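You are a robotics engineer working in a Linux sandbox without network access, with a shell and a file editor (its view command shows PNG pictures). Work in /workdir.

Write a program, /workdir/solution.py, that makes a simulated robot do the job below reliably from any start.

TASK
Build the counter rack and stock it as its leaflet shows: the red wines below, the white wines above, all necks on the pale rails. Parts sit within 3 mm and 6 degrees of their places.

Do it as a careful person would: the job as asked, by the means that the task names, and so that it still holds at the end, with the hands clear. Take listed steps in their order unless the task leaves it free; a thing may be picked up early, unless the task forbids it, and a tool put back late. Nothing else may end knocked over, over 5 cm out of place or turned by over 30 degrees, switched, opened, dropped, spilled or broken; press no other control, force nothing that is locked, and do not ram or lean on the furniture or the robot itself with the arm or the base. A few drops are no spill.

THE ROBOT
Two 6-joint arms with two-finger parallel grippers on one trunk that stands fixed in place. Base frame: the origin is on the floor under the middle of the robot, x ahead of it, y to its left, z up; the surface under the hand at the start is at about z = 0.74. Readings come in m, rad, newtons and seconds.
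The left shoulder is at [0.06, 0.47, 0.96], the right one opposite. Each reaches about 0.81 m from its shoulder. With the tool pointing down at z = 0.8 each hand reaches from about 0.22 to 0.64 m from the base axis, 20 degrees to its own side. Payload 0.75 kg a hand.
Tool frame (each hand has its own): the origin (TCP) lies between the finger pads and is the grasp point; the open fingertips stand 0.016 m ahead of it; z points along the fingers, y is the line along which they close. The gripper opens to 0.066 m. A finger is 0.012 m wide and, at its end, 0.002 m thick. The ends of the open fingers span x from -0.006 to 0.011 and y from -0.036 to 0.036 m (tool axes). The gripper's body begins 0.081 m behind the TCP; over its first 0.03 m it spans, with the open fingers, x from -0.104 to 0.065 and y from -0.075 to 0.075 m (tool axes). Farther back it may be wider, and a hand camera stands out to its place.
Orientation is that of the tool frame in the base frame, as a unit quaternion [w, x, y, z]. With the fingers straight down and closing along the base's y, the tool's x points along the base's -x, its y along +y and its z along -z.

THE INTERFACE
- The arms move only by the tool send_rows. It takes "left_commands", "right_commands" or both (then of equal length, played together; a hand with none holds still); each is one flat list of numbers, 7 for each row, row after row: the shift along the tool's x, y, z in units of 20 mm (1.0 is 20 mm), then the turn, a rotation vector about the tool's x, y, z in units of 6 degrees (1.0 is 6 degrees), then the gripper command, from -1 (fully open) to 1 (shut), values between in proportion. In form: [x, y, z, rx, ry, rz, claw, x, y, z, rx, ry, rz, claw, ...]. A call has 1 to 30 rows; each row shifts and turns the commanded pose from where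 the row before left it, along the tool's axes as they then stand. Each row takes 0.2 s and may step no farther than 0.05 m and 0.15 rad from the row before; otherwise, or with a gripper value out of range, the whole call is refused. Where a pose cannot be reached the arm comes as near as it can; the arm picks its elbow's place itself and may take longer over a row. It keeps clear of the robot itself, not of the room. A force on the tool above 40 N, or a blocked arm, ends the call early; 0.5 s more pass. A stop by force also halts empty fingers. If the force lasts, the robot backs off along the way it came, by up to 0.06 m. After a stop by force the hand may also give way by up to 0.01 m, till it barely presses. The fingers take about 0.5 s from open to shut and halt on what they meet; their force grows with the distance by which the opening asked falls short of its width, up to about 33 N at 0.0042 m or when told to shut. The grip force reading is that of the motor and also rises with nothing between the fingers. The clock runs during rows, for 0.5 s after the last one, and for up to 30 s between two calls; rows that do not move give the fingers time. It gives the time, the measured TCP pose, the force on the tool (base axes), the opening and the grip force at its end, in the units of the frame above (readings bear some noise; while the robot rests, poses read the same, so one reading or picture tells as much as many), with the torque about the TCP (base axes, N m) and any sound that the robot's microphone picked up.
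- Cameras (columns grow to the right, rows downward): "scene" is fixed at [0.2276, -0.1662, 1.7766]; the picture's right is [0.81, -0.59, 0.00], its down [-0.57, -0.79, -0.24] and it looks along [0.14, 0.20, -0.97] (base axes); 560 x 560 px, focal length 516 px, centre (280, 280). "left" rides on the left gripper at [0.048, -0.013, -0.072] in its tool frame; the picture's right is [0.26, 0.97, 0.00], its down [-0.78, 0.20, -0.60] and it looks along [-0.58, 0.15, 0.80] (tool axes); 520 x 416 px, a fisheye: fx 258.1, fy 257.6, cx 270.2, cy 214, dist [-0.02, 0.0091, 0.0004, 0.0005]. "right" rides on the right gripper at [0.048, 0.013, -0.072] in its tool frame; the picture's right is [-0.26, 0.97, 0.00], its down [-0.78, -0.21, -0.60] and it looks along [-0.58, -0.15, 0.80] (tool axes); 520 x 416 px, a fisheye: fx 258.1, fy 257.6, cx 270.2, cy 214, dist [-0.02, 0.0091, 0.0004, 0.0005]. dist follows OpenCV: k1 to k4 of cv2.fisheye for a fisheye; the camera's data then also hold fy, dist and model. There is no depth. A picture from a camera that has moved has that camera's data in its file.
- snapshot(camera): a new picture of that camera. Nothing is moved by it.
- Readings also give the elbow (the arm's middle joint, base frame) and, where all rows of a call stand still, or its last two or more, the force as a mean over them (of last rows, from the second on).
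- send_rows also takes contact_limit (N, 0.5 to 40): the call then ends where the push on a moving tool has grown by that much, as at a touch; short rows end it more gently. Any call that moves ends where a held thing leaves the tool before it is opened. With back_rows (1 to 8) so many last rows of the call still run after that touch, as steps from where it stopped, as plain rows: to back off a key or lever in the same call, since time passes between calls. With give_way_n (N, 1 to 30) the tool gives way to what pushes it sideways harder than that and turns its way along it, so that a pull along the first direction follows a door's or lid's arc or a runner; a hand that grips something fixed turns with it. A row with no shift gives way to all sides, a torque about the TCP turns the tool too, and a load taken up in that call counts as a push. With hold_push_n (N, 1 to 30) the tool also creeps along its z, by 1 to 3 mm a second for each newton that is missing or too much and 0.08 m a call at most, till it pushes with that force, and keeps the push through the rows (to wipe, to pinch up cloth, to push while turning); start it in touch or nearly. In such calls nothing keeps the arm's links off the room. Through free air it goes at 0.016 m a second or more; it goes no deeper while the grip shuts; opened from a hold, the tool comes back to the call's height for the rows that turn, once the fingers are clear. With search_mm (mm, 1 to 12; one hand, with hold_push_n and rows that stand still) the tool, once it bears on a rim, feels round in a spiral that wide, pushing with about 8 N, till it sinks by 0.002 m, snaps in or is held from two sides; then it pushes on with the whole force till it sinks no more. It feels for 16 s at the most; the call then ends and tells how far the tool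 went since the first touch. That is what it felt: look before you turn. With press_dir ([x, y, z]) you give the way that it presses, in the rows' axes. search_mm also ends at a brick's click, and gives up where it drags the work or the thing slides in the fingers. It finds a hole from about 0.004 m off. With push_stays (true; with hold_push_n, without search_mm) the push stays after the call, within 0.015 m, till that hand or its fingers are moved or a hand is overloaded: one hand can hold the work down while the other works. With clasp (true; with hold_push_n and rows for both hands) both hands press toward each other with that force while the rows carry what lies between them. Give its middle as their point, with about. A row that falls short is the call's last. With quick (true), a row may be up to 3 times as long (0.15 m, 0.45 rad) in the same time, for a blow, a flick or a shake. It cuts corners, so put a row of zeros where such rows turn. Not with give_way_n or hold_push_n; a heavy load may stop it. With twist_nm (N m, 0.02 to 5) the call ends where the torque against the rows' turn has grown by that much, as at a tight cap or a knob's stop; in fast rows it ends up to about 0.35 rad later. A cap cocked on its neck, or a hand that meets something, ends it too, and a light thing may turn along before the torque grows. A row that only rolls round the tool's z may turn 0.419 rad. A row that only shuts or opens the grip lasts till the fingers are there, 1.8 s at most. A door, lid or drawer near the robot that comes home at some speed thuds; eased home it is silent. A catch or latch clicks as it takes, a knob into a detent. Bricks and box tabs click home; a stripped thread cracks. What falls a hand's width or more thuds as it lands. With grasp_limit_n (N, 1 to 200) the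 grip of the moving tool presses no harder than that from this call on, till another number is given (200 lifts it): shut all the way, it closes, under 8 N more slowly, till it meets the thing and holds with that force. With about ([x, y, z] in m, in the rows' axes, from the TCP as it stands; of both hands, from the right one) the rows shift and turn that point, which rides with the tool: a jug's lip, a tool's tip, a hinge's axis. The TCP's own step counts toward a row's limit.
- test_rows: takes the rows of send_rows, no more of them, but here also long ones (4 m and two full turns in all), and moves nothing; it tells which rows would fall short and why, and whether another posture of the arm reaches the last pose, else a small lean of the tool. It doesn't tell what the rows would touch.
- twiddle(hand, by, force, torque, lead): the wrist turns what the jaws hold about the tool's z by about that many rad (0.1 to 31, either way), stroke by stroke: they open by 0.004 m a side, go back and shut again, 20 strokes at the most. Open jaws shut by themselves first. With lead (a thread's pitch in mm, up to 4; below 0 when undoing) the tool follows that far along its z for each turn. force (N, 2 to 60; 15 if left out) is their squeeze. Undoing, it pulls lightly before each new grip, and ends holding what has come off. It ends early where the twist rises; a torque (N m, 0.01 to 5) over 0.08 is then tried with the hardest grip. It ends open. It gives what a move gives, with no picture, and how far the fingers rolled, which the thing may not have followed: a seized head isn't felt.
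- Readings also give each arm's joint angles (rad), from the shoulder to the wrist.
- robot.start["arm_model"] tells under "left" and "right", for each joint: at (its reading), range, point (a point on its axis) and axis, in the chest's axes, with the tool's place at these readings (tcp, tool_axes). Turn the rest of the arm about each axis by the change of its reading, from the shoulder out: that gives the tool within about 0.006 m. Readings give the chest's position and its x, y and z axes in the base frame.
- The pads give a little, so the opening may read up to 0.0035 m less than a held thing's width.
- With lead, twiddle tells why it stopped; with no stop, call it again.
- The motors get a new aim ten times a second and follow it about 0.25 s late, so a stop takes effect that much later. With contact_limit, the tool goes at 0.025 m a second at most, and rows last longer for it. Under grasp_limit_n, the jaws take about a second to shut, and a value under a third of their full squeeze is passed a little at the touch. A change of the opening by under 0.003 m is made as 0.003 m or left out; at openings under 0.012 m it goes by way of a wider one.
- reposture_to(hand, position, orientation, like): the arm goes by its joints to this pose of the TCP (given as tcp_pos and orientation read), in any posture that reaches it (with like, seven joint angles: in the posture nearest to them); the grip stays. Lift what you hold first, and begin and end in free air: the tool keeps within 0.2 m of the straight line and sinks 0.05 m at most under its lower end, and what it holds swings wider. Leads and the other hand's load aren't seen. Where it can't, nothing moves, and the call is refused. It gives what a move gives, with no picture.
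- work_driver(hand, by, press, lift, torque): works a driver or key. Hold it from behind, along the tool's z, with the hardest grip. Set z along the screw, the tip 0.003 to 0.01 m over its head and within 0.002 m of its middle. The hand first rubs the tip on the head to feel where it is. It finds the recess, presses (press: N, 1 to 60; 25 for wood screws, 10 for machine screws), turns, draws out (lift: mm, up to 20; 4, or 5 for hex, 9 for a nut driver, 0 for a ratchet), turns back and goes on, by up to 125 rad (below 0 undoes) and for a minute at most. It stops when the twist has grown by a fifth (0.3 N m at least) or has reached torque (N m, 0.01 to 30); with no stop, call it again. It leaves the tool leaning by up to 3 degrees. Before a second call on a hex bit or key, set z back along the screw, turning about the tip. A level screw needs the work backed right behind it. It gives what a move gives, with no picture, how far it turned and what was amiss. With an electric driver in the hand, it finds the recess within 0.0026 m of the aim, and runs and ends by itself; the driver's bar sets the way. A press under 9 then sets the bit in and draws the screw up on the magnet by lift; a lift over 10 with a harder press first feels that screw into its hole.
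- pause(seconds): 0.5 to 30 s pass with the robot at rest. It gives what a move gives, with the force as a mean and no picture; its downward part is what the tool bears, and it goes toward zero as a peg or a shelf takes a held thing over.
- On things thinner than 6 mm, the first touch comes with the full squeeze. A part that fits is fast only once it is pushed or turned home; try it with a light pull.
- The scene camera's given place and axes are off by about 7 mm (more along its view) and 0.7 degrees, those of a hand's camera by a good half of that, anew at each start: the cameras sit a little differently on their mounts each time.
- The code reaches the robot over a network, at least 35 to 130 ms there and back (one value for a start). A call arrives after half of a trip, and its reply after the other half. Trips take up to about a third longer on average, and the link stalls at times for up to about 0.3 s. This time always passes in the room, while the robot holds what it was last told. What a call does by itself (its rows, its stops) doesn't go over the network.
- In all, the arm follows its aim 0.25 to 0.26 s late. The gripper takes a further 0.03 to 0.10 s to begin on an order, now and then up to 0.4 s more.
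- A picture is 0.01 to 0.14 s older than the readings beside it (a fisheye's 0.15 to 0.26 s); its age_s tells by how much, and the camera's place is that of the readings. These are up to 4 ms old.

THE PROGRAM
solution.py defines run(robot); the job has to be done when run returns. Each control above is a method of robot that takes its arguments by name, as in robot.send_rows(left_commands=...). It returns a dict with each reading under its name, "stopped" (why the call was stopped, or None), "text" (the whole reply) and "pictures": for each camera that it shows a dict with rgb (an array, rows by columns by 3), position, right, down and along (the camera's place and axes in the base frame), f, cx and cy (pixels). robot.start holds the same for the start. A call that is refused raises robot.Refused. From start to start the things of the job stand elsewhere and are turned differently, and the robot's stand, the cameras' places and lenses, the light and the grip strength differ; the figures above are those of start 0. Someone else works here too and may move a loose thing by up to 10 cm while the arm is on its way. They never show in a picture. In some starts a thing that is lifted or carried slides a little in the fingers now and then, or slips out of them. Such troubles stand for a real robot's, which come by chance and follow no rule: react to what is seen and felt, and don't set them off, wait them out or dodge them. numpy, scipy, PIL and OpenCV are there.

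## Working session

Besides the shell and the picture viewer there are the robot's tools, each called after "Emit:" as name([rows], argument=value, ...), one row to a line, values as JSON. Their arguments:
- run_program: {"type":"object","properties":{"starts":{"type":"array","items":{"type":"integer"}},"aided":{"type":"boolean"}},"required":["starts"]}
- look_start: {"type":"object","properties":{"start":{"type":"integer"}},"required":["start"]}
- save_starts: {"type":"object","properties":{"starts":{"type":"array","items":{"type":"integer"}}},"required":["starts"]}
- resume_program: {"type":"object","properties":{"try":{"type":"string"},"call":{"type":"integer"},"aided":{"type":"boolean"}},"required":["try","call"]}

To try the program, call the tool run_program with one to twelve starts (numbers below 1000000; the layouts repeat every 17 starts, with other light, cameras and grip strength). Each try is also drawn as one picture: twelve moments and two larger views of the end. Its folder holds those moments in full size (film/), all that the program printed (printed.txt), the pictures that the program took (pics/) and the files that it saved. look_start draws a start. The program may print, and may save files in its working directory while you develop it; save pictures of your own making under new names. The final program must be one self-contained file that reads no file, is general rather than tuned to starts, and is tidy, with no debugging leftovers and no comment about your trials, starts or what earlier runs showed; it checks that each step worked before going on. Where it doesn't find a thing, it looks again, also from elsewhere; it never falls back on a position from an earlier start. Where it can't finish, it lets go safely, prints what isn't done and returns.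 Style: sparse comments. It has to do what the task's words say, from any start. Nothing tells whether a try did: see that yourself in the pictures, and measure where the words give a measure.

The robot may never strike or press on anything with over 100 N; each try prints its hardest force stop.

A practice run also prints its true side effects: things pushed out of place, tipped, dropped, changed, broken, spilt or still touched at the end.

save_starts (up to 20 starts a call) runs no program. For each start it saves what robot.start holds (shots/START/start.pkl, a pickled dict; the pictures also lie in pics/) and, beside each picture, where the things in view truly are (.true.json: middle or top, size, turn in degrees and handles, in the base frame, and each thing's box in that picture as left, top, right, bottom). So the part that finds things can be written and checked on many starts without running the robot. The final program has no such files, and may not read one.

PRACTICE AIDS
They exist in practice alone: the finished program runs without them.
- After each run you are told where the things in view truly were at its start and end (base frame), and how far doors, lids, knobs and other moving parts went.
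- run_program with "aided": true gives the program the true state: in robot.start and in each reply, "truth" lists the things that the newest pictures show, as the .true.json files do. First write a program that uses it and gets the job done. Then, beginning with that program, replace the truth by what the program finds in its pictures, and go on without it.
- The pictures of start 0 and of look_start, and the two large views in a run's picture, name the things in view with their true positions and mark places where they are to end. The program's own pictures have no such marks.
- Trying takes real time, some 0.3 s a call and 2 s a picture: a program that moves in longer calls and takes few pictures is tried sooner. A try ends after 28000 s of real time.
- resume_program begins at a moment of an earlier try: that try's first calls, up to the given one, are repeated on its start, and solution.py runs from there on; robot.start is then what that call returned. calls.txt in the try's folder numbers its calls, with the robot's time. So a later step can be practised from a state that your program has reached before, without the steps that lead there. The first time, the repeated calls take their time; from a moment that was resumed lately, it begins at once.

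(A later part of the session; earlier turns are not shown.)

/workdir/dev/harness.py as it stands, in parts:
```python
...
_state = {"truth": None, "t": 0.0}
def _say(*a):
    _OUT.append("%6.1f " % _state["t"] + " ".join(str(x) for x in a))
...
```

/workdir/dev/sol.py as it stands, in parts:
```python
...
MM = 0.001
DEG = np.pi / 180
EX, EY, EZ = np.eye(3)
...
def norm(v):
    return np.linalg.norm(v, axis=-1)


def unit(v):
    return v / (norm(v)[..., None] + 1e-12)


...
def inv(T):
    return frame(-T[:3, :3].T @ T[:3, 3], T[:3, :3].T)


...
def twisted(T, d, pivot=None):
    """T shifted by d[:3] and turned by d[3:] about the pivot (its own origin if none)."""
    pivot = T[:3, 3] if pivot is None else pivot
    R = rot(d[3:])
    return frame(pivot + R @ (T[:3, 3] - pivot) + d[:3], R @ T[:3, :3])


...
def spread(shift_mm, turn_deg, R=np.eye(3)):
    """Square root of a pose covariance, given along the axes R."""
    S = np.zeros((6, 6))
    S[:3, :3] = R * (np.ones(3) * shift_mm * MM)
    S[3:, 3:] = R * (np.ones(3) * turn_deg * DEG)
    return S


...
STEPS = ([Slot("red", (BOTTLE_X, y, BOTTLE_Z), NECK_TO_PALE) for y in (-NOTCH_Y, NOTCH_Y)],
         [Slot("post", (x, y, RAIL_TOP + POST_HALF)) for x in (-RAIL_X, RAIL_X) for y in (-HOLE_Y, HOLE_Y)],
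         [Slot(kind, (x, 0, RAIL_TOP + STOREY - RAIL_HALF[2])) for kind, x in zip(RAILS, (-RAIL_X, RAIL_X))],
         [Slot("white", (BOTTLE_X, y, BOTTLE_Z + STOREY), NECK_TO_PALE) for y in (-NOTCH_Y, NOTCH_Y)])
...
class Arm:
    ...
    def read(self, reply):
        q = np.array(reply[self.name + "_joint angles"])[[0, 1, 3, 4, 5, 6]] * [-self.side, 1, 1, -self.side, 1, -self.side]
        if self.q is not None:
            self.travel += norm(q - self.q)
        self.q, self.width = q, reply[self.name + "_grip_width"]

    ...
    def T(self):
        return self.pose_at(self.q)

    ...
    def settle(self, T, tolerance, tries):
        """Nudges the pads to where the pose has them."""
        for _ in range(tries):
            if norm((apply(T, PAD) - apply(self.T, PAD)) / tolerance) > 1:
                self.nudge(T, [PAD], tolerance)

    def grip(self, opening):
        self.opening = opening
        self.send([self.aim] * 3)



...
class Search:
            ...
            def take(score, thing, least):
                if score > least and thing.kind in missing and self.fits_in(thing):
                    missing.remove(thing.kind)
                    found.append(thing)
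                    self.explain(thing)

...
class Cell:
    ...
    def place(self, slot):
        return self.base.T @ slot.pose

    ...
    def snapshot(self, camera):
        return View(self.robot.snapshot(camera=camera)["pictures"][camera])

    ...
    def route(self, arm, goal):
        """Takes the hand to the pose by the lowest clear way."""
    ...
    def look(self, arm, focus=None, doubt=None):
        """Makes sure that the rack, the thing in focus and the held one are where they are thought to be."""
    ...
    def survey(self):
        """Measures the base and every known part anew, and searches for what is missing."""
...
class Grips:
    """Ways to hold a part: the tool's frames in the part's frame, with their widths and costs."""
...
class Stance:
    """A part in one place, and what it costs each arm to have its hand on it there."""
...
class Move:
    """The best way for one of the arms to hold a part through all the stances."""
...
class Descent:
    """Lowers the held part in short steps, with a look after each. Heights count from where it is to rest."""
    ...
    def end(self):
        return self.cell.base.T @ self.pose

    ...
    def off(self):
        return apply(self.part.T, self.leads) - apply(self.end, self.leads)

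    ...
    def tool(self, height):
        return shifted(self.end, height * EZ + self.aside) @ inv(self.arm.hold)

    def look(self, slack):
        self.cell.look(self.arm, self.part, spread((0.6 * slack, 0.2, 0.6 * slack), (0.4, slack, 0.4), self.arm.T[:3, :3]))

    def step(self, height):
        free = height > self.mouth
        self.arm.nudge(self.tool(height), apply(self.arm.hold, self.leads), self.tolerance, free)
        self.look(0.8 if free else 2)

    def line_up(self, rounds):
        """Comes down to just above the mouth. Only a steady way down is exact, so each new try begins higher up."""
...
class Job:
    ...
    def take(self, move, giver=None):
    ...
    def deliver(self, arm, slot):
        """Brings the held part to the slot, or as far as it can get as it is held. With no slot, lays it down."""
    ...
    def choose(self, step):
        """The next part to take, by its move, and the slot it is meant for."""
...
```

Emit:
run_program(starts=[35,41,45,47,50,54], aided=true)

```text
start 35: the program ran to its end; ended at 661 s after 477 calls; force stops 0; side effects: none; picture: runs/023_start35/film.png
truly, at the start (base frame, m): brass rack post middle [0.494, 0.045, 0.785], turned -85.0 degrees; brass rack post middle [0.525, -0.128, 0.785], turned 118.0 degrees; brass rack post middle [0.391, 0.293, 0.775], turned -27.0 degrees; brass rack post middle [0.386, -0.287, 0.785], turned 99.0 degrees; pale neck rail middle [0.658, -0.201, 0.751], turned -96.0 degrees; dark body rail middle [0.56, 0.118, 0.764], turned -96.0 degrees; sealed red quarter bottle middle [0.415, 0.145, 0.775], turned 90.0 degrees; sealed red quarter bottle middle [0.415, 0.233, 0.775], turned 90.0 degrees; sealed white quarter bottle middle [0.415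, -0.345, 0.775], turned 90.0 degrees; sealed white quarter bottle middle [0.415, -0.433, 0.775], turned 90.0 degrees; bottle rack base middle [0.419, -0.1, 0.77], turned -90.0 degrees; counter rack work board middle [0.459, -0.1, 0.751], turned -90.0 degrees
truly, at the end (base frame, m): brass rack post middle [0.477, -0.012, 0.812], turned -84.0 degrees; brass rack post middle [0.362, -0.011, 0.812], turned 37.0 degrees; brass rack post middle [0.477, -0.189, 0.812], turned -133.0 degrees; pale neck rail middle [0.362, -0.1, 0.849], turned -90.0 degrees; dark body rail middle [0.477, -0.1, 0.849], turned -90.0 degrees; sealed red quarter bottle middle [0.417, -0.137, 0.796], turned 90.0 degrees; sealed red quarter bottle middle [0.418, -0.065, 0.796], turned 90.0 degrees; sealed white quarter bottle middle [0.418, -0.136, 0.869], turned 90.0 degrees; sealed white quarter bottle middle [0.418, -0.064, 0.869], turned 90.0 degrees; chocolate carton middle [0.384, 0.645, 0.75], turned -90.0 degrees; sealed tea tin middle [0.504, 0.645, 0.751], turned -90.0 degrees
the rack is built and stocked
sim 661 s, real 709 s, looks 195, troubles 0

start 41: the program ran to its end; ended at 1159 s after 991 calls; force stops 0; side effects: none; picture: runs/023_start41/film.png
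truly, at the start (base frame, m): brass rack post middle [0.27, -0.07, 0.785], turned -159.0 degrees; brass rack post middle [0.5, -0.279, 0.785], turned -174.0 degrees; brass rack post middle [0.266, -0.169, 0.785], turned 2.0 degrees; brass rack post middle [0.49, -0.026, 0.785], turned 12.0 degrees; pale neck rail middle [0.582, -0.354, 0.763], turned -65.0 degrees; dark body rail middle [0.581, -0.042, 0.762], turned 100.0 degrees; sealed red quarter bottle middle [0.365, 0.095, 0.775], turned 90.0 degrees; sealed red quarter bottle middle [0.365, 0.183, 0.775], turned 90.0 degrees; sealed white quarter bottle middle [0.365, -0.395, 0.775], turned 90.0 degrees; sealed white quarter bottle middle [0.365, -0.483, 0.775], turned 90.0 degrees; bottle rack base middle [0.369, -0.15, 0.77], turned -90.0 degrees; counter rack work board middle [0.409, -0.15, 0.751], turned -90.0 degrees
truly, at the end (base frame, m): brass rack post middle [0.313, -0.239, 0.812], turned 106.0 degrees; brass rack post middle [0.312, -0.061, 0.812], turned -132.0 degrees; brass rack post middle [0.428, -0.238, 0.812], turned -43.0 degrees; brass rack post middle [0.427, -0.06, 0.812], turned 76.0 degrees; pale neck rail middle [0.312, -0.15, 0.849], turned 90.0 degrees; dark body rail middle [0.427, -0.149, 0.849], turned 90.0 degrees; sealed red quarter bottle middle [0.369, -0.186, 0.796], turned 90.0 degrees; sealed red quarter bottle middle [0.369, -0.114, 0.796], turned 90.0 degrees; sealed white quarter bottle middle [0.368, -0.186, 0.869], turned 90.0 degrees; sealed white quarter bottle middle [0.368, -0.114, 0.869], turned 90.0 degrees; chocolate carton middle [0.334, 0.595, 0.75], turned -90.0 degrees; sealed tea tin middle [0.454, 0.595, 0.751], turned -90.0 degrees
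the red part does not come to rest
the red part does not come to rest
the rack is built and stocked
sim 1159 s, real 1266 s, looks 417, troubles 2

start 45: the program ran to its end; ended at 528 s after 384 calls; force stops 0; side effects: none; picture: runs/023_start45/film.png
truly, at the start (base frame, m): brass rack post middle [0.359, -0.165, 0.785], turned 31.0 degrees; brass rack post middle [0.549, 0.017, 0.785], turned -39.0 degrees; brass rack post middle [0.431, 0.131, 0.785], turned -95.0 degrees; brass rack post middle [0.361, -0.421, 0.749], turned -10.0 degrees; pale neck rail middle [0.543, -0.183, 0.764], turned -120.0 degrees; dark body rail middle [0.546, 0.228, 0.764], turned 73.0 degrees; sealed red quarter bottle middle [0.365, 0.245, 0.775], turned 90.0 degrees; sealed red quarter bottle middle [0.365, 0.333, 0.775], turned 90.0 degrees; sealed white quarter bottle middle [0.365, -0.245, 0.775], turned 90.0 degrees; sealed white quarter bottle middle [0.365, -0.333, 0.775], turned 90.0 degrees; bottle rack base middle [0.369, 0.0, 0.77], turned -90.0 degrees; counter rack work board middle [0.409, 0.0, 0.751], turned -90.0 degrees; counter rack leaflet middle [0.739, 0.059, 0.873], turned -91.0 degrees
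truly, at the end (base frame, m): brass rack post middle [0.312, -0.089, 0.812], turned 69.0 degrees; brass rack post middle [0.427, 0.088, 0.812], turned -88.0 degrees; brass rack post middle [0.312, 0.089, 0.812], turned -87.0 degrees; brass rack post middle [0.427, -0.089, 0.812], turned -44.0 degrees; pale neck rail middle [0.312, 0.0, 0.849], turned -90.0 degrees; dark body rail middle [0.427, 0.0, 0.849], turned 90.0 degrees; sealed red quarter bottle middle [0.368, 0.036, 0.796], turned 90.0 degrees; sealed red quarter bottle middle [0.369, -0.036, 0.796], turned 90.0 degrees; sealed white quarter bottle middle [0.368, -0.036, 0.869], turned 90.0 degrees; sealed white quarter bottle middle [0.368, 0.036, 0.869], turned 90.0 degrees; chocolate carton middle [0.334, 0.745, 0.75], turned -90.0 degrees; sealed tea tin middle [0.454, 0.745, 0.751], turned -90.0 degrees
the rack is built and stocked
sim 528 s, real 616 s, looks 162, troubles 0

start 47: the program ran to its end; ended at 1009 s after 427 calls; force stops 0; side effects: none; picture: runs/023_start47/film.png
truly, at the start (base frame, m): brass rack post middle [0.542, -0.022, 0.785], turned -118.0 degrees; brass rack post middle [0.535, -0.171, 0.785], turned -75.0 degrees; brass rack post middle [0.307, -0.105, 0.785], turned 20.0 degrees; brass rack post middle [0.499, -0.162, 0.785], turned -131.0 degrees; pale neck rail middle [0.584, -0.125, 0.764], turned -90.0 degrees; dark body rail middle [0.584, 0.125, 0.764], turned -90.0 degrees; sealed red quarter bottle middle [0.415, 0.245, 0.775], turned 90.0 degrees; sealed red quarter bottle middle [0.415, 0.333, 0.775], turned 90.0 degrees; sealed white quarter bottle middle [0.415, -0.245, 0.775], turned 90.0 degrees; sealed white quarter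 bottle middle [0.415, -0.333, 0.775], turned 90.0 degrees; bottle rack base middle [0.419, 0.0, 0.77], turned -90.0 degrees; counter rack work board middle [0.459, 0.0, 0.751], turned -90.0 degrees
truly, at the end (base frame, m): brass rack post middle [0.359, 0.113, 0.812], turned -174.0 degrees; brass rack post middle [0.535, -0.171, 0.785], turned -75.0 degrees; brass rack post middle [0.541, 0.135, 0.759], turned -146.0 degrees; brass rack post middle [0.499, -0.162, 0.785], turned -131.0 degrees; pale neck rail middle [0.584, -0.125, 0.764], turned -90.0 degrees; dark body rail middle [0.584, 0.125, 0.764], turned -90.0 degrees; sealed red quarter bottle middle [0.412, 0.055, 0.796], turned 84.0 degrees; sealed red quarter bottle middle [0.383, -0.025, 0.809], turned -126.0 degrees; sealed white quarter bottle middle [0.415, -0.245, 0.776], turned 90.0 degrees; sealed white quarter bottle middle [0.415, -0.333, 0.776], turned 90.0 degrees; chocolate carton middle [0.384, 0.745, 0.75], turned -90.0 degrees; sealed tea tin middle [0.504, 0.745, 0.751], turned -90.0 degrees
the post part is not where it should be
a red part is not to be found
a red part is not to be found
a red part is not to be found
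a red part is not to be found
a red part is not to be found
a red part is not to be found
a red part is not to be found
a red part is not to be found
a red part is not to be found
a red part is not to be found
a red part is not to be found
a red part is not to be found
a red part is not to be found
not done, still to be set: red, post, post, post, pale, dark, white, white
sim 1008 s, real 989 s, looks 177, troubles 14

start 50: the program ran to its end; ended at 727 s after 516 calls; force stops 0; side effects: none; picture: runs/023_start50/film.png
truly, at the start (base frame, m): brass rack post middle [0.308, 0.052, 0.785], turned -14.0 degrees; brass rack post middle [0.404, 0.091, 0.785], turned -154.0 degrees; brass rack post middle [0.406, 0.371, 0.749], turned -180.0 degrees; brass rack post middle [0.544, -0.201, 0.785], turned 4.0 degrees; pale neck rail middle [0.54, -0.064, 0.764], turned -88.0 degrees; dark body rail middle [0.596, 0.131, 0.764], turned 82.0 degrees; sealed red quarter bottle middle [0.415, 0.195, 0.775], turned 90.0 degrees; sealed red quarter bottle middle [0.415, 0.283, 0.775], turned 90.0 degrees; sealed white quarter bottle middle [0.415, -0.295, 0.775], turned 90.0 degrees; sealed white quarter bottle middle [0.415, -0.383, 0.775], turned 90.0 degrees; bottle rack base middle [0.419, -0.05, 0.77], turned -90.0 degrees; counter rack work board middle [0.459, -0.05, 0.751], turned -90.0 degrees
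truly, at the end (base frame, m): brass rack post middle [0.477, -0.139, 0.812], turned -7.0 degrees; brass rack post middle [0.363, 0.038, 0.812], turned -170.0 degrees; brass rack post middle [0.477, 0.038, 0.812], turned -71.0 degrees; brass rack post middle [0.362, -0.139, 0.812], turned 11.0 degrees; pale neck rail middle [0.362, -0.05, 0.849], turned -90.0 degrees; dark body rail middle [0.477, -0.051, 0.849], turned 90.0 degrees; sealed red quarter bottle middle [0.417, -0.087, 0.796], turned 90.0 degrees; sealed red quarter bottle middle [0.416, -0.015, 0.796], turned 90.0 degrees; sealed white quarter bottle middle [0.418, -0.087, 0.869], turned 90.0 degrees; sealed white quarter bottle middle [0.417, -0.014, 0.869], turned 90.0 degrees; chocolate carton middle [0.384, 0.695, 0.75], turned -90.0 degrees; sealed tea tin middle [0.504, 0.695, 0.751], turned -90.0 degrees
the red part does not come to rest
the rack is built and stocked
sim 727 s, real 770 s, looks 211, troubles 1

start 54: the program ran to its end; ended at 689 s after 529 calls; force stops 0; side effects: none; picture: runs/023_start54/film.png
truly, at the start (base frame, m): brass rack post middle [0.598, 0.184, 0.785], turned 130.0 degrees; brass rack post middle [0.586, -0.413, 0.785], turned -38.0 degrees; brass rack post middle [0.361, -0.187, 0.785], turned -8.0 degrees; brass rack post middle [0.351, -0.044, 0.785], turned -156.0 degrees; pale neck rail middle [0.634, -0.225, 0.764], turned -90.0 degrees; dark body rail middle [0.634, 0.025, 0.764], turned -90.0 degrees; sealed red quarter bottle middle [0.465, 0.145, 0.775], turned 90.0 degrees; sealed red quarter bottle middle [0.465, 0.233, 0.775], turned 90.0 degrees; sealed white quarter bottle middle [0.465, -0.345, 0.775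], turned 90.0 degrees; sealed white quarter bottle middle [0.465, -0.433, 0.775], turned 90.0 degrees; bottle rack base middle [0.469, -0.1, 0.77], turned -90.0 degrees; counter rack work board middle [0.509, -0.1, 0.751], turned -90.0 degrees
truly, at the end (base frame, m): brass rack post middle [0.528, -0.011, 0.812], turned 58.0 degrees; brass rack post middle [0.528, -0.189, 0.812], turned 17.0 degrees; brass rack post middle [0.413, -0.011, 0.812], turned -76.0 degrees; pale neck rail middle [0.413, -0.1, 0.849], turned -90.0 degrees; dark body rail middle [0.528, -0.1, 0.849], turned -90.0 degrees; sealed red quarter bottle middle [0.467, -0.064, 0.796], turned 90.0 degrees; sealed red quarter bottle middle [0.47, -0.136, 0.796], turned 90.0 degrees; sealed white quarter bottle middle [0.468, -0.136, 0.869], turned 90.0 degrees; sealed white quarter bottle middle [0.469, -0.064, 0.869], turned 90.0 degrees; chocolate carton middle [0.434, 0.645, 0.75], turned -90.0 degrees; sealed tea tin middle [0.554, 0.645, 0.751], turned -90.0 degrees
the red part does not come to rest
the rack is built and stocked
sim 689 s, real 769 s, looks 218, troubles 1
```

```bash
cd /workdir/runs/023_start47 && n=$(grep -n "TROUBLE" trace.txt | head -1 | cut -d: -f1); sed -n "$((n-62)),$((n+3))p" trace.txt | cut -c1-175 | sed 's/board 0...//; s/ c[0-9]* / /'
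```

```text
 216.0   OFF [1.1 1.2 45.3] miss 2.9 turn 0.5 aside [0.0 0.0]
 216.0   LINE UP
 218.2    follow 5 miss [0.2 1.4 -2.4] [2 -0 9 0 -10 5] F [2 -1 4] w 17.0
 218.2 look 58 l 0.2s d[0.1 0.0 -0.2][-0.0 0.1 0.1]  base 0.65/286 held 0.79/88 slid[-0.2 -0.0 0.5][0.2 0.5 -0.4] err[-1.6 1.0 1.3] tilt 1
 218.2   OFF [0.1 1.3 24.8] miss 2.3 turn 0.6 aside [0.0 0.0]
 218.2   STEP 20.3
 219.6    follow 1 miss [-0.8 0.9 -1.5] [0 2 0 2 5 -1] F [-5 4 2] w 17.0
 219.6 look 59 l 0.2s d[0.1 0.0 -0.0][-0.1 -0.1 0.0]  base 0.64/285 held 0.78/88 slid[0.0 -0.0 -0.1][-0.0 -0.1 -0.0] err[-1.6 1.7 1.4] tilt 1
 219.6   OFF [-1.0 1.0 18.9] miss 2.5 turn 0.8 aside [0.0 0.0]
 219.6   STEP 15.5
 221.0    follow 1 miss [-0.7 0.5 -1.4] [0 2 0 0 3 -4] F [-6 4 1] w 17.0
 221.0 look 60 l 0.2s d[0.3 0.1 0.8][0.0 -0.1 -0.1]  base 0.61/285 held 0.77/90 slid[0.1 -0.0 0.0][-0.0 0.2 -0.2] err[-2.2 1.4 1.4] tilt 1
 221.0   OFF [-0.7 0.8 14.9] miss 1.9 turn 1.0 aside [0.0 0.0]
 221.0   SINK
 221.0   STEP 10.4
 222.4    follow 1 miss [-0.0 -0.2 -0.5] [1 1 0 -5 -1 8] F [-4 2 3] w 17.0
 222.4 look 61 l 0.2s d[-0.4 0.0 -0.7][0.0 0.1 0.0]  base 0.59/275 held 0.79/86 slid[-0.0 -0.0 0.0][-0.2 0.4 -0.1] err[-2.0 1.4 0.7] tilt 2
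 222.4   OFF [-0.6 -0.1 9.2] miss 1.1 turn 1.2 aside [0.0 0.0]
 222.4   STEP 4.7
 223.8    follow 1 miss [-0.2 0.0 -0.9] [0 3 -4 0 5 1] F [-10 9 1] w 17.0
 223.8 look 62 l 0.2s d[-0.4 0.6 -1.0][0.1 0.1 0.0]  base 0.59/257 held 0.79/86 slid[-0.0 0.0 -0.0][-0.2 0.0 -0.0] err[-2.1 0.9 1.4] tilt 2
 223.8   OFF [-0.8 0.7 2.9] miss 1.9 turn 1.4 aside [0.0 0.0]
 223.8   STEP -1.5
 225.2    follow 1 miss [0.2 -0.2 2.3] [0 -4 0 0 2 -4] F [-6 5 7] w 17.0
 225.2 look 63 l 0.2s d[-0.3 -0.2 0.4][-0.0 -0.1 -0.1]  base 0.58/256 held 0.78/88 slid[-0.0 0.0 0.1][0.1 1.4 0.0] err[-2.2 1.0 0.7] tilt 3
 225.2   OFF [-0.2 0.6 1.3] miss 1.1 turn 2.6 aside [0.0 0.0]
 225.2   STEP -3.5
 226.6    follow 1 miss [0.8 -1.7 3.6] [-1 0 -13 0 13 -10] F [3 -2 10] w 17.0
 226.6 look 64 l 0.2s d[0.2 0.1 0.2][-0.0 -0.0 0.0]  base 0.59/250 held 0.81/88 slid[0.7 -0.0 -1.5][0.4 2.5 -0.0] err[-1.8 1.2 1.0] tilt 5
 226.6   OFF [-0.3 0.9 1.6] miss 1.7 turn 4.4 aside [0.0 0.0]
 226.6   SUNK 1.6
 226.6   STEP -1.5
 228.0    follow 1 miss [0.4 -0.7 2.1] [0 -2 -4 -1 4 -3] F [10 -7 -2] w 17.0
 228.0 look 65 l 0.2s d[-0.1 0.0 0.3][0.0 -0.0 -0.0]  base 0.58/240 held 0.80/89 slid[0.1 0.0 -0.2][0.2 1.2 0.2] err[-1.5 1.7 0.9] tilt 3
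 228.0   OFF [-0.1 0.9 1.4] miss 1.6 turn 3.0 aside [0.0 0.0]
 228.0   STEP -1.5
 229.3    follow 1 miss [0.1 0.9 2.7] [1 -7 3 2 2 -4] F [11 -7 -1] w 17.0
 229.3 look 66 l 0.2s d[0.1 -0.6 -0.1][-0.1 -0.0 -0.0]  base 0.56/233 held 0.80/89 slid[-0.1 0.0 0.1][-0.0 0.5 -0.1] err[-1.8 1.8 0.6] tilt 3
 229.3   OFF [0.1 0.7 1.1] miss 1.2 turn 2.5 aside [0.0 0.0]
 229.3   STEP -1.5
 230.7    follow 1 miss [0.2 -0.7 2.7] [0 -3 -4 -1 7 -4] F [6 -5 -0] w 17.0
 230.7 look 67 l 0.2s d[0.3 0.9 -0.2][0.1 -0.0 0.1]  base 0.58/232 held 0.79/89 slid[0.1 -0.0 -0.2][-0.0 0.6 0.2] err[-1.7 1.8 0.7] tilt 3
 230.7   OFF [0.1 0.8 1.2] miss 1.5 turn 2.7 aside [0.0 0.0]
 230.7   STEP -1.5
 232.1    follow 1 miss [1.1 0.5 2.5] [2 -2 -6 2 9 -10] F [7 -5 3] w 17.0
 232.1 look 68 l 0.2s d[-0.2 -0.6 0.2][-0.1 -0.0 -0.1]  base 0.58/226 held 0.76/88 slid[0.3 -0.1 -0.4][0.2 1.4 0.2] err[-1.6 1.5 0.9] tilt 4
 232.1   OFF [-0.1 1.1 1.5] miss 2.0 turn 3.3 aside [0.0 0.0]
 233.6 grip 32.0 -> 32.2
 235.8    follow 7 miss [0.2 0.4 1.2] [0 -5 5 0 -5 3] F [2 -2 -8] w 32.2
 235.8 look 69 l 0.7s d[-0.3 0.2 0.3][-0.0 0.0 0.1]  base 0.47/224 focus 0.41/72 moved[-12.1 -11.2 2.8] err[51.8 23.1 19.3] tilt 90
 235.8 JUDGE post [-6.6 -25.6 2.8] 14.1 deg NOT SEATED
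 235.8 TAKE post left cost 1.4 [0.464 0.089 0.815] -> [0.473 0.114 0.813] grip [2 0 26] tool z [-0.03 -0.44 -0.90] x [0.16 0.89 -0.44] 
 240.0    follow 8 miss [0.1 -1.7 0.9] [-2 3 -7 -1 3 -1] F [-12 9 -2] w 32.2
 240.0 look 70 l 0.7s d[-0.9 0.3 -0.3][0.1 0.1 0.0]  base 0.51/262 focus 0.38/72 moved[4.9 0.1 -0.0] err[56.8 23.3 19.3] tilt 90
 241.9    follow 1 miss [0.3 0.9 -0.1] [2 1 -2 -1 5 3] F [-13 8 0] w 32.2
 241.9 look 71 l 0.7s d[-0.7 -0.5 0.1][-0.0 0.0 0.0]  base 0.59/270 focus 0.42/65 moved[0.9 -3.5 -0.1] err[57.6 19.9 19.2] tilt 90
 243.8    follow 1 miss [0.3 -0.2 0.3] [1 -3 5 -4 -7 -1] F [-9 7 1] w 32.2
 245.7    follow 5 miss [-1.1 -1.2 1.3] [-2 -5 5 -4 -5 5] F [2 -0 4] w 32.2
 246.7    follow 1 miss [0.5 -0.4 1.9] [0 -3 0 -1 -2 -1] F [2 -1 4] w 32.2
 246.7   settled [0.4 -0.5 1.9]
 248.2    follow 3 miss [1.5 -1.1 -0.1] [-2 3 -6 8 -4 -7] F [2 -2 3] w 32.2
 248.2 look 72 l 0.6s d[0.3 0.4 -0.6][-0.0 0.1 0.1]  base 0.56/260 focus 0.34/92 moved[-2.2 4.4 -0.8] err[55.4 24.3 18.4] tilt 90
 248.2 TROUBLE the post part is not where it should be
 248.2 FREE HANDS
 250.9 grip 47.2 -> 47.0
 253.1    follow 7 miss [-2.7 0.6 -1.2] [-3 -5 11 2 -2 1] F [2 -2 -8] w 47.0
```

```bash
cd /workdir/dev && cat > exp1.py <<'E'

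def _exp(robot):
    job = Job(robot); cell = job.cell
    cell.survey()
    for _ in range(2):
        move, slot = job.choose(STEPS[0]); job.take(move); job.deliver(move.arm, slot)
    move, slot = job.choose(STEPS[1]); job.take(move)
    arm, part = move.arm, move.part
    move = Move([arm], Stance(cell, part, cell.place(slot), "seat", Grips([(inv(arm.hold), arm.width, 0)])))
    d = Descent(cell, move, True)
    cell.route(arm, d.tool(d.mouth + 32 * MM)); d.look(2); d.line_up(3)
    for h in (11, 6.5, 2.5, 0.5): d.step(h * MM)
    hold0, pose0 = arm.hold, d.pose
    def truth():
        tr = _state["truth"]
        b = [t for t in tr if "base" in t["name"]]
        p = min([t for t in tr if "post" in t["name"]], key=lambda t: norm(np.array(t["centre"]) - d.end[:3, 3]))
        return min(p["tilt"], 180 - p["tilt"]), p["centre"], b[0]["centre"] if b else None
    plan = [(h, 0, 0, 0) for h in (1.5, 2.5, 3.5, 1.5, 2.5, 3.5)]
    plan += [(0.5, t * s, ax, soft) for t, soft in ((2, 2), (3, 2), (4, 2), (4, 1), (5, 1)) for ax in (1, 0) for s in (1, -1)]
    plan += [(5, 0, 0, 1), (8, 0, 0, 1), (2.5, 2, 1, 0), (2.5, -2, 0, 0), (5, 0, 0, 0), (0.5, 3, 1, 0), (0.5, -3, 0, 0), (8, 0, 0, 0)]
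    for h, tilt, ax, soft in plan:
        R = arm.T[:3, :3]; y = unit(R[:, 1] * (1, 1, 0)); axis = y if ax else np.cross(y, EZ)
        d.step((h + 4) * MM)
        E0 = cell.base.T @ pose0
        d.pose = inv(cell.base.T) @ twisted(E0, np.r_[0, 0, 0, axis * tilt * DEG], E0[:3, 3] - 29 * MM * EZ)
        d.step((h + 3) * MM); d.step(h * MM)
        s = "h %.1f tilt %d ax %d soft %d: est h %.1f true %s" % (h, tilt, ax, soft, d.height * 1000, truth()[:2])
        if soft:
            r = robot.send_rows(**{arm.name + "_commands": [0, 0, 0, 0, 0, 0, 1] * 6}, grasp_limit_n=soft); arm.read(r)
            cell.snapshot(arm.name); s += " | soft %s w %.1f" % (truth()[:2], arm.width * 1000)
        arm.held = None; arm.opening = 0.03
        r = robot.send_rows(**{arm.name + "_commands": [0, 0, 0, 0, 0, 0, 1 - 2 * 0.03 / 0.066] * 5}, grasp_limit_n=200); arm.read(r)
        cell.snapshot(arm.name); t = truth(); s += " | open %s" % (t,)
        _say("EXP", s)
        if t[0] > 1 or abs(t[1][2] - 0.812) > 0.002: print("BLOW", s); return
        d.pose = pose0; part.T = d.end
        cell.look(arm, part, spread(1, 0.5))
        arm.settle(d.end @ inv(hold0), np.array([0.7, 0.7, 1.2]) * MM, 3)
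        arm.grip(0); arm.held = part; arm.hold = inv(arm.T) @ d.end
        d.look(2)
_run = _exp
E
cat sol.py harness.py exp1.py > ../solution.py; cat > t45.py <<'E'
import sys,glob,re
# at each release of a pinned part or bottle: last OFF line and true tilt
for f in sorted(sum((glob.glob(f'/workdir/runs/{p}*/trace.txt') for p in sys.argv[1:]),[])):
    print(f.split('/')[-2]);out=[];on=False
    for l in open(f):
        if 'TAKE' in l: kind=l.split()[2]+' '+l.split()[3][0]
        if 'PUT' in l: on=True;s='';ups=0;tilt='?'
        if not on: continue
        if ' tilt ' in l: tilt=l.split()[-1];tilt=min(int(tilt),180-int(tilt))
        if 'OFF' in l: off=re.search(r'OFF (.*) miss (\S+) turn (\S+)',l).groups()
        if 'LINE UP' in l: s+=' |'
        if 'SINK' in l: s+=' m'+off[1]
        if 'SUNK' in l: s+=' >'+l.split()[-1]
        if ' grip ' in l and 'TAKE' not in l or 'TROUBLE' in l:
            print('  ',kind,s,'end',off[0],'turn',off[2],'true',tilt,'TROUBLE'*('TROUBLE' in l));on=False
E
python t45.py 023
```

```text
023_start35
   post r  | m1.5 >0.7 end [-0.0 0.5 0.7] turn 1.2 true 1 
   red l  | m1.4 >0.7 end [0.6 -0.5 -0.3 0.6 0.2 0.7] turn 0.6 true 90 
   red r  | m1.4 >1.7 end [-0.8 -0.5 0.5 -0.8 -0.3 1.7] turn 0.6 true 90 
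   red l  | m0.7 >2.7 end [0.5 -0.0 2.3 0.5 -0.5 2.7] turn 0.3 true 90 
   post l  | m2.2 >1.0 end [-0.0 -0.1 1.0] turn 0.7 true 1 
   post r  | m1.3 >1.0 end [-0.4 -0.1 1.0] turn 2.2 true 2 
   post l  | m1.8 >-0.4 end [-0.2 0.4 -0.4] turn 1.1 true 1 
   post r  | m1.5 >0.6 end [-0.5 -0.1 0.6] turn 0.3 true 0 
   dark l  | m1.7 >0.6 end [0.5 -0.3 0.6 -0.1 -0.3 0.5] turn 0.2 true 1 
   pale l  | m0.6 >0.5 end [-0.1 -0.2 0.5 0.4 -0.2 -1.7] turn 0.7 true 0 
   white r  | m0.2 >0.5 end [0.9 0.7 0.5 0.9 0.8 0.3] turn 0.1 true 90 
   white r  | m1.1 >1.3 end [0.4 0.0 0.1 0.4 -0.2 1.3] turn 0.6 true 90 
023_start41
   post r  | m2.6 >1.0 end [0.4 -0.0 1.0] turn 0.6 true 1 
   red r  | m1.7 >1.5 end [0.8 0.0 1.1 0.8 -0.6 1.5] turn 0.4 true 90 
   red l  | m1.2 >5.0 end [1.7 0.2 1.0 1.8 1.5 5.0] turn 2.1 true 90 TROUBLE
   red l  | m1.4 >0.3 end [1.1 -1.3 0.1 1.0 -1.1 0.3] turn 0.1 true 90 
   red r  | m0.6 >1.7 end [-0.5 -0.9 -0.2 -0.5 -0.2 1.7] turn 1.0 true 90 
   red r  | m1.5 >2.6 end [-0.6 -0.3 2.1 -0.6 0.2 2.6] turn 0.3 true 90 
   red r  | m1.0 >2.5 end [-0.2 0.3 2.4 -0.2 0.0 2.5] turn 0.1 true 90 
   red r  | m1.3 >2.5 end [-0.1 0.1 2.2 -0.1 0.1 2.5] turn 0.2 true 90 
   red r  | m0.9 >2.7 | m1.4 >2.8 end [-0.1 0.2 2.8 -0.1 0.1 2.5] turn 0.1 true 90 
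   red r  | m0.2 >2.5 end [0.3 0.3 2.3 0.3 0.4 2.5] turn 0.1 true 90 
   red r  | m1.6 >2.6 end [0.4 -0.1 2.1 0.4 0.2 2.6] turn 0.3 true 90 
   red r  | m0.4 >2.6 end [-0.2 0.4 2.5 -0.2 0.1 2.6] turn 0.2 true 90 
   red r  | m1.1 >2.5 end [0.2 0.3 2.3 0.2 0.3 2.5] turn 0.1 true 90 
   red r  | m0.3 >2.6 end [-0.3 0.1 2.0 -0.3 0.1 2.6] turn 0.3 true 90 
   red r  | m0.7 >2.4 end [0.1 0.0 2.2 0.1 0.0 2.4] turn 0.1 true 90 
   red r  | m1.0 >2.6 end [0.2 0.2 2.5 0.2 0.1 2.6] turn 0.1 true 90 
   red r  | m0.4 >3.5 end [0.4 0.6 3.5 0.4 0.1 2.7] turn 0.5 true 89 TROUBLE
   red r  | m0.7 >3.2 end [1.0 -0.9 3.2 0.1 -1.1 2.9] turn 0.5 true 90 
   red r  | m1.6 >0.2 end [0.3 -0.2 -0.4 0.3 -0.1 0.2] turn 0.3 true 90 
   post r  | m1.2 >0.7 end [0.0 -0.5 0.7] turn 1.2 true 1 
   post r  | m0.8 >1.0 end [0.1 -0.0 1.0] turn 0.2 true 1 
   post r  | m1.9 >14.0 | m1.4 >1.2 end [-0.2 -0.1 1.2] turn 1.0 true 1 
   post r  | m2.3 >1.0 end [-0.1 -0.1 1.0] turn 1.5 true 1 
   pale r  | m0.6 >0.2 end [0.7 0.5 -0.1 0.4 0.5 0.2] turn 0.1 true 0 
   dark l  | m0.8 >0.4 end [0.1 -0.6 -0.5 0.1 -0.6 0.4] turn 0.3 true 0 
   white r  | m1.4 >0.7 end [0.4 0.6 0.7 0.4 0.0 0.7] turn 0.3 true 90 
   white r  | m0.8 >1.0 end [0.5 1.0 0.5 0.5 0.5 1.0] turn 0.3 true 90 
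023_start45
   red l  | m0.8 >1.1 end [0.5 -1.5 0.2 0.5 -0.3 1.1] turn 0.8 true 90 
   red l  | m1.4 >2.7 end [0.3 -0.4 0.2 0.3 -0.1 2.7] turn 1.3 true 90 
   post r  | m1.6 >0.4 end [1.9 -3.3 -0.3] turn 1.2 true 4 
   post l  | m0.9 >0.9 end [0.0 -0.1 0.9] turn 0.4 true 1 
   post l  | m0.6 >0.7 end [-0.0 -0.1 0.7] turn 1.0 true 2 
   post r  | m1.2 >0.4 end [-0.3 -0.2 0.4] turn 1.0 true 1 
   dark l  | m1.1 >0.8 end [0.2 -0.8 0.8 0.5 -0.8 -0.0] turn 0.3 true 0 
   pale r  | m1.4 >0.4 end [-0.3 -0.5 0.4 0.0 -0.5 -0.2] turn 0.3 true 1 
   white r  | m0.8 >1.3 end [0.9 0.3 0.2 0.9 0.3 1.3] turn 0.5 true 90 
   white r  | m0.8 >0.9 end [0.5 0.3 0.3 0.5 0.6 0.9] turn 0.3 true 90 
023_start47
   red l  | m1.1 >3.2 end [0.2 -0.1 3.2 0.2 -0.3 1.2] turn 1.0 true 89 
   red l  | m2.0 >0.6 end [0.3 -0.8 0.6 0.3 -0.8 0.1] turn 0.3 true 90 
   post r  | m2.1 >0.7 end [-0.5 -0.5 0.7] turn 0.9 true 0 
   post l  | m1.9 >1.6 end [-0.1 1.1 1.5] turn 3.3 true 4 
023_start50
   red l  | m1.1 >1.9 | m1.5 >1.7 end [0.8 -0.2 1.7 0.9 0.3 1.5] turn 0.3 true 90 
   red r  | m1.3 >2.0 end [0.9 -0.3 1.8 0.9 -0.6 2.0] turn 0.2 true 90 
   red l  | m1.9 >5.4 end [0.4 -0.4 0.9 0.5 -0.2 5.4] turn 2.3 true 90 TROUBLE
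   red l  | m1.9 >2.1 end [-0.2 0.1 2.1 -1.2 0.6 0.6] turn 0.9 true 90 
   red l  | m0.5 >2.2 end [0.3 -0.0 1.2 0.3 -0.1 2.2] turn 0.5 true 90 
   post l  | m0.5 >0.8 end [-0.2 1.4 0.8] turn 0.3 true 1 
   post r  | m1.4 >1.0 end [-0.4 -0.1 1.0] turn 1.6 true 2 
   post r  | m2.2 >0.8 end [-0.2 -0.0 0.8] turn 1.2 true 1 
   post l  | m0.9 >-0.1 end [0.2 0.2 -0.1] turn 1.5 true 2 
   pale r  | m1.0 >0.6 end [-0.5 0.4 0.1 0.5 0.3 0.6] turn 0.4 true 0 
   dark l  | m1.2 >0.6 end [0.5 -0.7 0.2 0.7 -0.7 0.6] turn 0.5 true 1 
   white r  | m0.3 >0.7 end [-0.0 0.8 0.7 0.0 0.1 0.6] turn 0.4 true 90 
   white r  | m0.5 >0.6 end [-0.4 -0.8 0.0 -0.4 0.0 0.6] turn 0.5 true 90 
023_start54
   red l  | m1.3 >2.5 end [0.7 -1.3 0.6 0.7 0.1 2.5] turn 1.2 true 89 
   red r  | m1.0 >1.5 | m0.5 >1.4 end [1.1 -0.4 0.7 1.1 -0.3 1.4] turn 0.3 true 90 
   red l  | m0.7 >4.4 end [0.4 -0.2 2.5 0.5 0.5 4.4] turn 1.0 true 90 TROUBLE
   red l  | m1.7 >0.2 end [-0.6 1.4 -0.0 -1.6 0.9 0.2] turn 0.6 true 90 
   red l  | m0.5 >3.1 end [0.6 0.8 3.1 0.6 -0.0 2.1] turn 0.7 true 90 
   post l  | m1.9 >1.2 end [0.3 0.0 0.8] turn 0.5 true 1 
   post r  | m0.7 >1.0 end [-0.1 -0.1 0.8] turn 0.5 true 0 
   post r  | m0.9 >0.7 end [0.0 -0.0 0.7] turn 1.0 true 1 
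   post r  | m0.8 >1.2 end [-0.4 -0.2 1.2] turn 1.4 true 2 
   pale r  | m1.8 >0.2 end [0.5 0.4 0.2 0.4 0.4 -0.1] turn 0.2 true 1 
   dark l  | m1.4 >12.9 | m1.7 >0.9 end [1.2 -0.3 0.9 0.9 -0.3 -0.2] turn 0.6 true 1 
   white r  | m0.5 >2.0 end [0.6 1.4 2.0 0.6 1.0 0.2] turn 0.9 true 90 
   white r  | m1.0 >0.8 end [-0.2 -0.2 0.7 -0.2 0.3 0.8] turn 0.2 true 90 
```

Emit:
run_program(starts=[47,45,34,36], aided=true)

```text
start 47: the program ran to its end; ended at 244 s after 198 calls; force stops 0; side effects: none; picture: runs/024_start47/film.png
truly, at the start (base frame, m): brass rack post middle [0.542, -0.022, 0.785], turned -118.0 degrees; brass rack post middle [0.535, -0.171, 0.785], turned -75.0 degrees; brass rack post middle [0.307, -0.105, 0.785], turned 20.0 degrees; brass rack post middle [0.499, -0.162, 0.785], turned -131.0 degrees; pale neck rail middle [0.584, -0.125, 0.764], turned -90.0 degrees; dark body rail middle [0.584, 0.125, 0.764], turned -90.0 degrees; sealed red quarter bottle middle [0.415, 0.245, 0.775], turned 90.0 degrees; sealed red quarter bottle middle [0.415, 0.333, 0.775], turned 90.0 degrees; sealed white quarter bottle middle [0.415, -0.245, 0.775], turned 90.0 degrees; sealed white quarter bottle middle [0.415, -0.333, 0.775], turned 90.0 degrees; bottle rack base middle [0.419, 0.0, 0.77], turned -90.0 degrees; counter rack work board middle [0.459, 0.0, 0.751], turned -90.0 degrees
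truly, at the end (base frame, m): brass rack post middle [0.368, 0.111, 0.818], turned -58.0 degrees; brass rack post middle [0.535, -0.17, 0.785], turned -76.0 degrees; brass rack post middle [0.499, -0.161, 0.785], turned -132.0 degrees; pale neck rail middle [0.584, -0.124, 0.764], turned -90.0 degrees; dark body rail middle [0.584, 0.126, 0.764], turned -90.0 degrees; sealed red quarter bottle middle [0.413, 0.059, 0.796], turned 88.0 degrees; sealed red quarter bottle middle [0.437, -0.013, 0.796], turned -92.0 degrees; sealed white quarter bottle middle [0.415, -0.245, 0.776], turned 90.0 degrees; sealed white quarter bottle middle [0.415, -0.333, 0.776], turned 90.0 degrees; bottle rack base middle [0.418, 0.023, 0.77], turned -92.0 degrees; counter rack work board middle [0.459, 0.001, 0.751], turned -90.0 degrees; counter rack leaflet middle [0.766, -0.071, 0.873], turned -87.0 degrees
BLOW h 3.5 tilt 0 ax 0 soft 0: est h 3.9 true (1, [0.354, 0.09, 0.816]) | open (12, [0.368, 0.111, 0.818], [0.418, 0.023, 0.77])
sim 244 s, real 279 s, looks 76, troubles 0

start 45: the program ran to its end; ended at 193 s after 125 calls; force stops 0; side effects: none; picture: runs/024_start45/film.png
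truly, at the start (base frame, m): brass rack post middle [0.359, -0.165, 0.785], turned 31.0 degrees; brass rack post middle [0.549, 0.017, 0.785], turned -39.0 degrees; brass rack post middle [0.431, 0.131, 0.785], turned -95.0 degrees; brass rack post middle [0.361, -0.421, 0.749], turned -10.0 degrees; pale neck rail middle [0.543, -0.183, 0.764], turned -120.0 degrees; dark body rail middle [0.546, 0.228, 0.764], turned 73.0 degrees; sealed red quarter bottle middle [0.365, 0.245, 0.775], turned 90.0 degrees; sealed red quarter bottle middle [0.365, 0.333, 0.775], turned 90.0 degrees; sealed white quarter bottle middle [0.365, -0.245, 0.775], turned 90.0 degrees; sealed white quarter bottle middle [0.365, -0.333, 0.775], turned 90.0 degrees; bottle rack base middle [0.369, 0.0, 0.77], turned -90.0 degrees; counter rack work board middle [0.409, 0.0, 0.751], turned -90.0 degrees; counter rack leaflet middle [0.739, 0.059, 0.873], turned -91.0 degrees
truly, at the end (base frame, m): brass rack post middle [0.359, -0.165, 0.785], turned 31.0 degrees; brass rack post middle [0.549, 0.017, 0.785], turned -39.0 degrees; brass rack post middle [0.431, 0.131, 0.785], turned -95.0 degrees; brass rack post middle [0.439, -0.1, 0.818], turned -78.0 degrees; pale neck rail middle [0.543, -0.183, 0.764], turned -120.0 degrees; dark body rail middle [0.546, 0.228, 0.764], turned 73.0 degrees; sealed red quarter bottle middle [0.373, 0.029, 0.796], turned 91.0 degrees; sealed red quarter bottle middle [0.37, -0.043, 0.796], turned 91.0 degrees; sealed white quarter bottle middle [0.365, -0.245, 0.776], turned 90.0 degrees; sealed white quarter bottle middle [0.365, -0.333, 0.776], turned 90.0 degrees; bottle rack base middle [0.376, -0.007, 0.77], turned -89.0 degrees; counter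 rack work board middle [0.409, 0.0, 0.751], turned -90.0 degrees; counter rack leaflet middle [0.739, 0.059, 0.873], turned -91.0 degrees; sealed tea tin middle [0.454, 0.745, 0.751], turned -90.0 degrees
BLOW h 1.5 tilt 0 ax 0 soft 0: est h 2.5 true (5, [0.429, -0.091, 0.815]) | open (12, [0.439, -0.1, 0.818], [0.376, -0.007, 0.77])
sim 193 s, real 221 s, looks 50, troubles 0

start 34: the program ran to its end; ended at 228 s after 211 calls; force stops 0; side effects: none; picture: runs/024_start34/film.png
truly, at the start (base frame, m): brass rack post middle [0.272, 0.117, 0.785], turned -86.0 degrees; brass rack post middle [0.485, -0.369, 0.785], turned 18.0 degrees; brass rack post middle [0.582, 0.113, 0.775], turned 65.0 degrees; brass rack post middle [0.529, -0.013, 0.785], turned 148.0 degrees; pale neck rail middle [0.565, -0.146, 0.764], turned -108.0 degrees; dark body rail middle [0.534, 0.125, 0.764], turned -90.0 degrees; sealed red quarter bottle middle [0.365, 0.245, 0.775], turned 90.0 degrees; sealed red quarter bottle middle [0.365, 0.333, 0.775], turned 90.0 degrees; sealed white quarter bottle middle [0.365, -0.245, 0.775], turned 90.0 degrees; sealed white quarter bottle middle [0.365, -0.333, 0.775], turned 90.0 degrees; bottle rack base middle [0.369, 0.0, 0.77], turned -90.0 degrees; counter rack work board middle [0.409, 0.0, 0.751], turned -90.0 degrees
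truly, at the end (base frame, m): brass rack post middle [0.272, 0.117, 0.785], turned -86.0 degrees; brass rack post middle [0.485, -0.369, 0.785], turned 18.0 degrees; brass rack post middle [0.582, 0.113, 0.775], turned 65.0 degrees; brass rack post middle [0.297, 0.057, 0.808], turned 157.0 degrees; pale neck rail middle [0.565, -0.146, 0.764], turned -108.0 degrees; dark body rail middle [0.534, 0.125, 0.764], turned -90.0 degrees; sealed red quarter bottle middle [0.356, 0.031, 0.796], turned 91.0 degrees; sealed red quarter bottle middle [0.359, -0.041, 0.796], turned 91.0 degrees; sealed white quarter bottle middle [0.365, -0.245, 0.776], turned 90.0 degrees; sealed white quarter bottle middle [0.365, -0.333, 0.776], turned 90.0 degrees; bottle rack base middle [0.364, -0.005, 0.77], turned -88.0 degrees; counter rack work board middle [0.409, 0.0, 0.751], turned -90.0 degrees; chocolate carton middle [0.334, 0.745, 0.75], turned -90.0 degrees; sealed tea tin middle [0.454, 0.745, 0.751], turned -90.0 degrees
BLOW h 0.5 tilt 2 ax 1 soft 2: est h 1.2 true (2, [0.304, 0.082, 0.813]) | soft (4, [0.304, 0.084, 0.813]) w 17.5 | open (64, [0.297, 0.057, 0.808], [0.364, -0.005, 0.77])
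sim 228 s, real 260 s, looks 82, troubles 0

start 36: the program ran to its end; ended at 291 s after 277 calls; force stops 0; side effects: none; picture: runs/024_start36/film.png
truly, at the start (base frame, m): brass rack post middle [0.265, -0.104, 0.785], turned -17.0 degrees; brass rack post middle [0.36, -0.295, 0.785], turned -77.0 degrees; brass rack post middle [0.569, -0.088, 0.785], turned 31.0 degrees; brass rack post middle [0.501, -0.481, 0.785], turned -153.0 degrees; pale neck rail middle [0.562, -0.327, 0.764], turned 95.0 degrees; dark body rail middle [0.534, -0.025, 0.764], turned -90.0 degrees; sealed red quarter bottle middle [0.365, 0.095, 0.775], turned 90.0 degrees; sealed red quarter bottle middle [0.365, 0.183, 0.775], turned 90.0 degrees; sealed white quarter bottle middle [0.365, -0.395, 0.775], turned 90.0 degrees; sealed white quarter bottle middle [0.365, -0.483, 0.775], turned 90.0 degrees; bottle rack base middle [0.369, -0.15, 0.77], turned -90.0 degrees; counter rack work board middle [0.409, -0.15, 0.751], turned -90.0 degrees; counter rack leaflet middle [0.77, -0.05, 0.873], turned -105.0 degrees
truly, at the end (base frame, m): brass rack post middle [0.399, 0.01, 0.785], turned -139.0 degrees; brass rack post middle [0.36, -0.295, 0.785], turned -77.0 degrees; brass rack post middle [0.4, -0.065, 0.781], turned 114.0 degrees; brass rack post middle [0.501, -0.481, 0.785], turned -153.0 degrees; pale neck rail middle [0.562, -0.327, 0.764], turned 95.0 degrees; dark body rail middle [0.534, -0.025, 0.764], turned -90.0 degrees; sealed red quarter bottle middle [0.367, -0.207, 0.808], turned 66.0 degrees; sealed red quarter bottle middle [0.365, 0.183, 0.776], turned 90.0 degrees; sealed white quarter bottle middle [0.365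, -0.395, 0.776], turned 90.0 degrees; sealed white quarter bottle middle [0.365, -0.483, 0.775], turned 90.0 degrees; counter rack work board middle [0.409, -0.15, 0.751], turned -90.0 degrees; bottle rack base middle [0.378, -0.152, 0.77], turned -92.0 degrees; chocolate carton middle [0.334, 0.595, 0.75], turned -90.0 degrees; counter rack leaflet middle [0.77, -0.05, 0.873], turned -105.0 degrees; sealed tea tin middle [0.454, 0.595, 0.751], turned -90.0 degrees
BLOW h 0.5 tilt 3 ax 1 soft 2: est h 1.0 true (3, [0.427, -0.06, 0.813]) | soft (3, [0.427, -0.06, 0.813]) w 17.7 | open (63, [0.4, -0.065, 0.781], [0.378, -0.152, 0.77])
sim 291 s, real 354 s, looks 106, troubles 0
```

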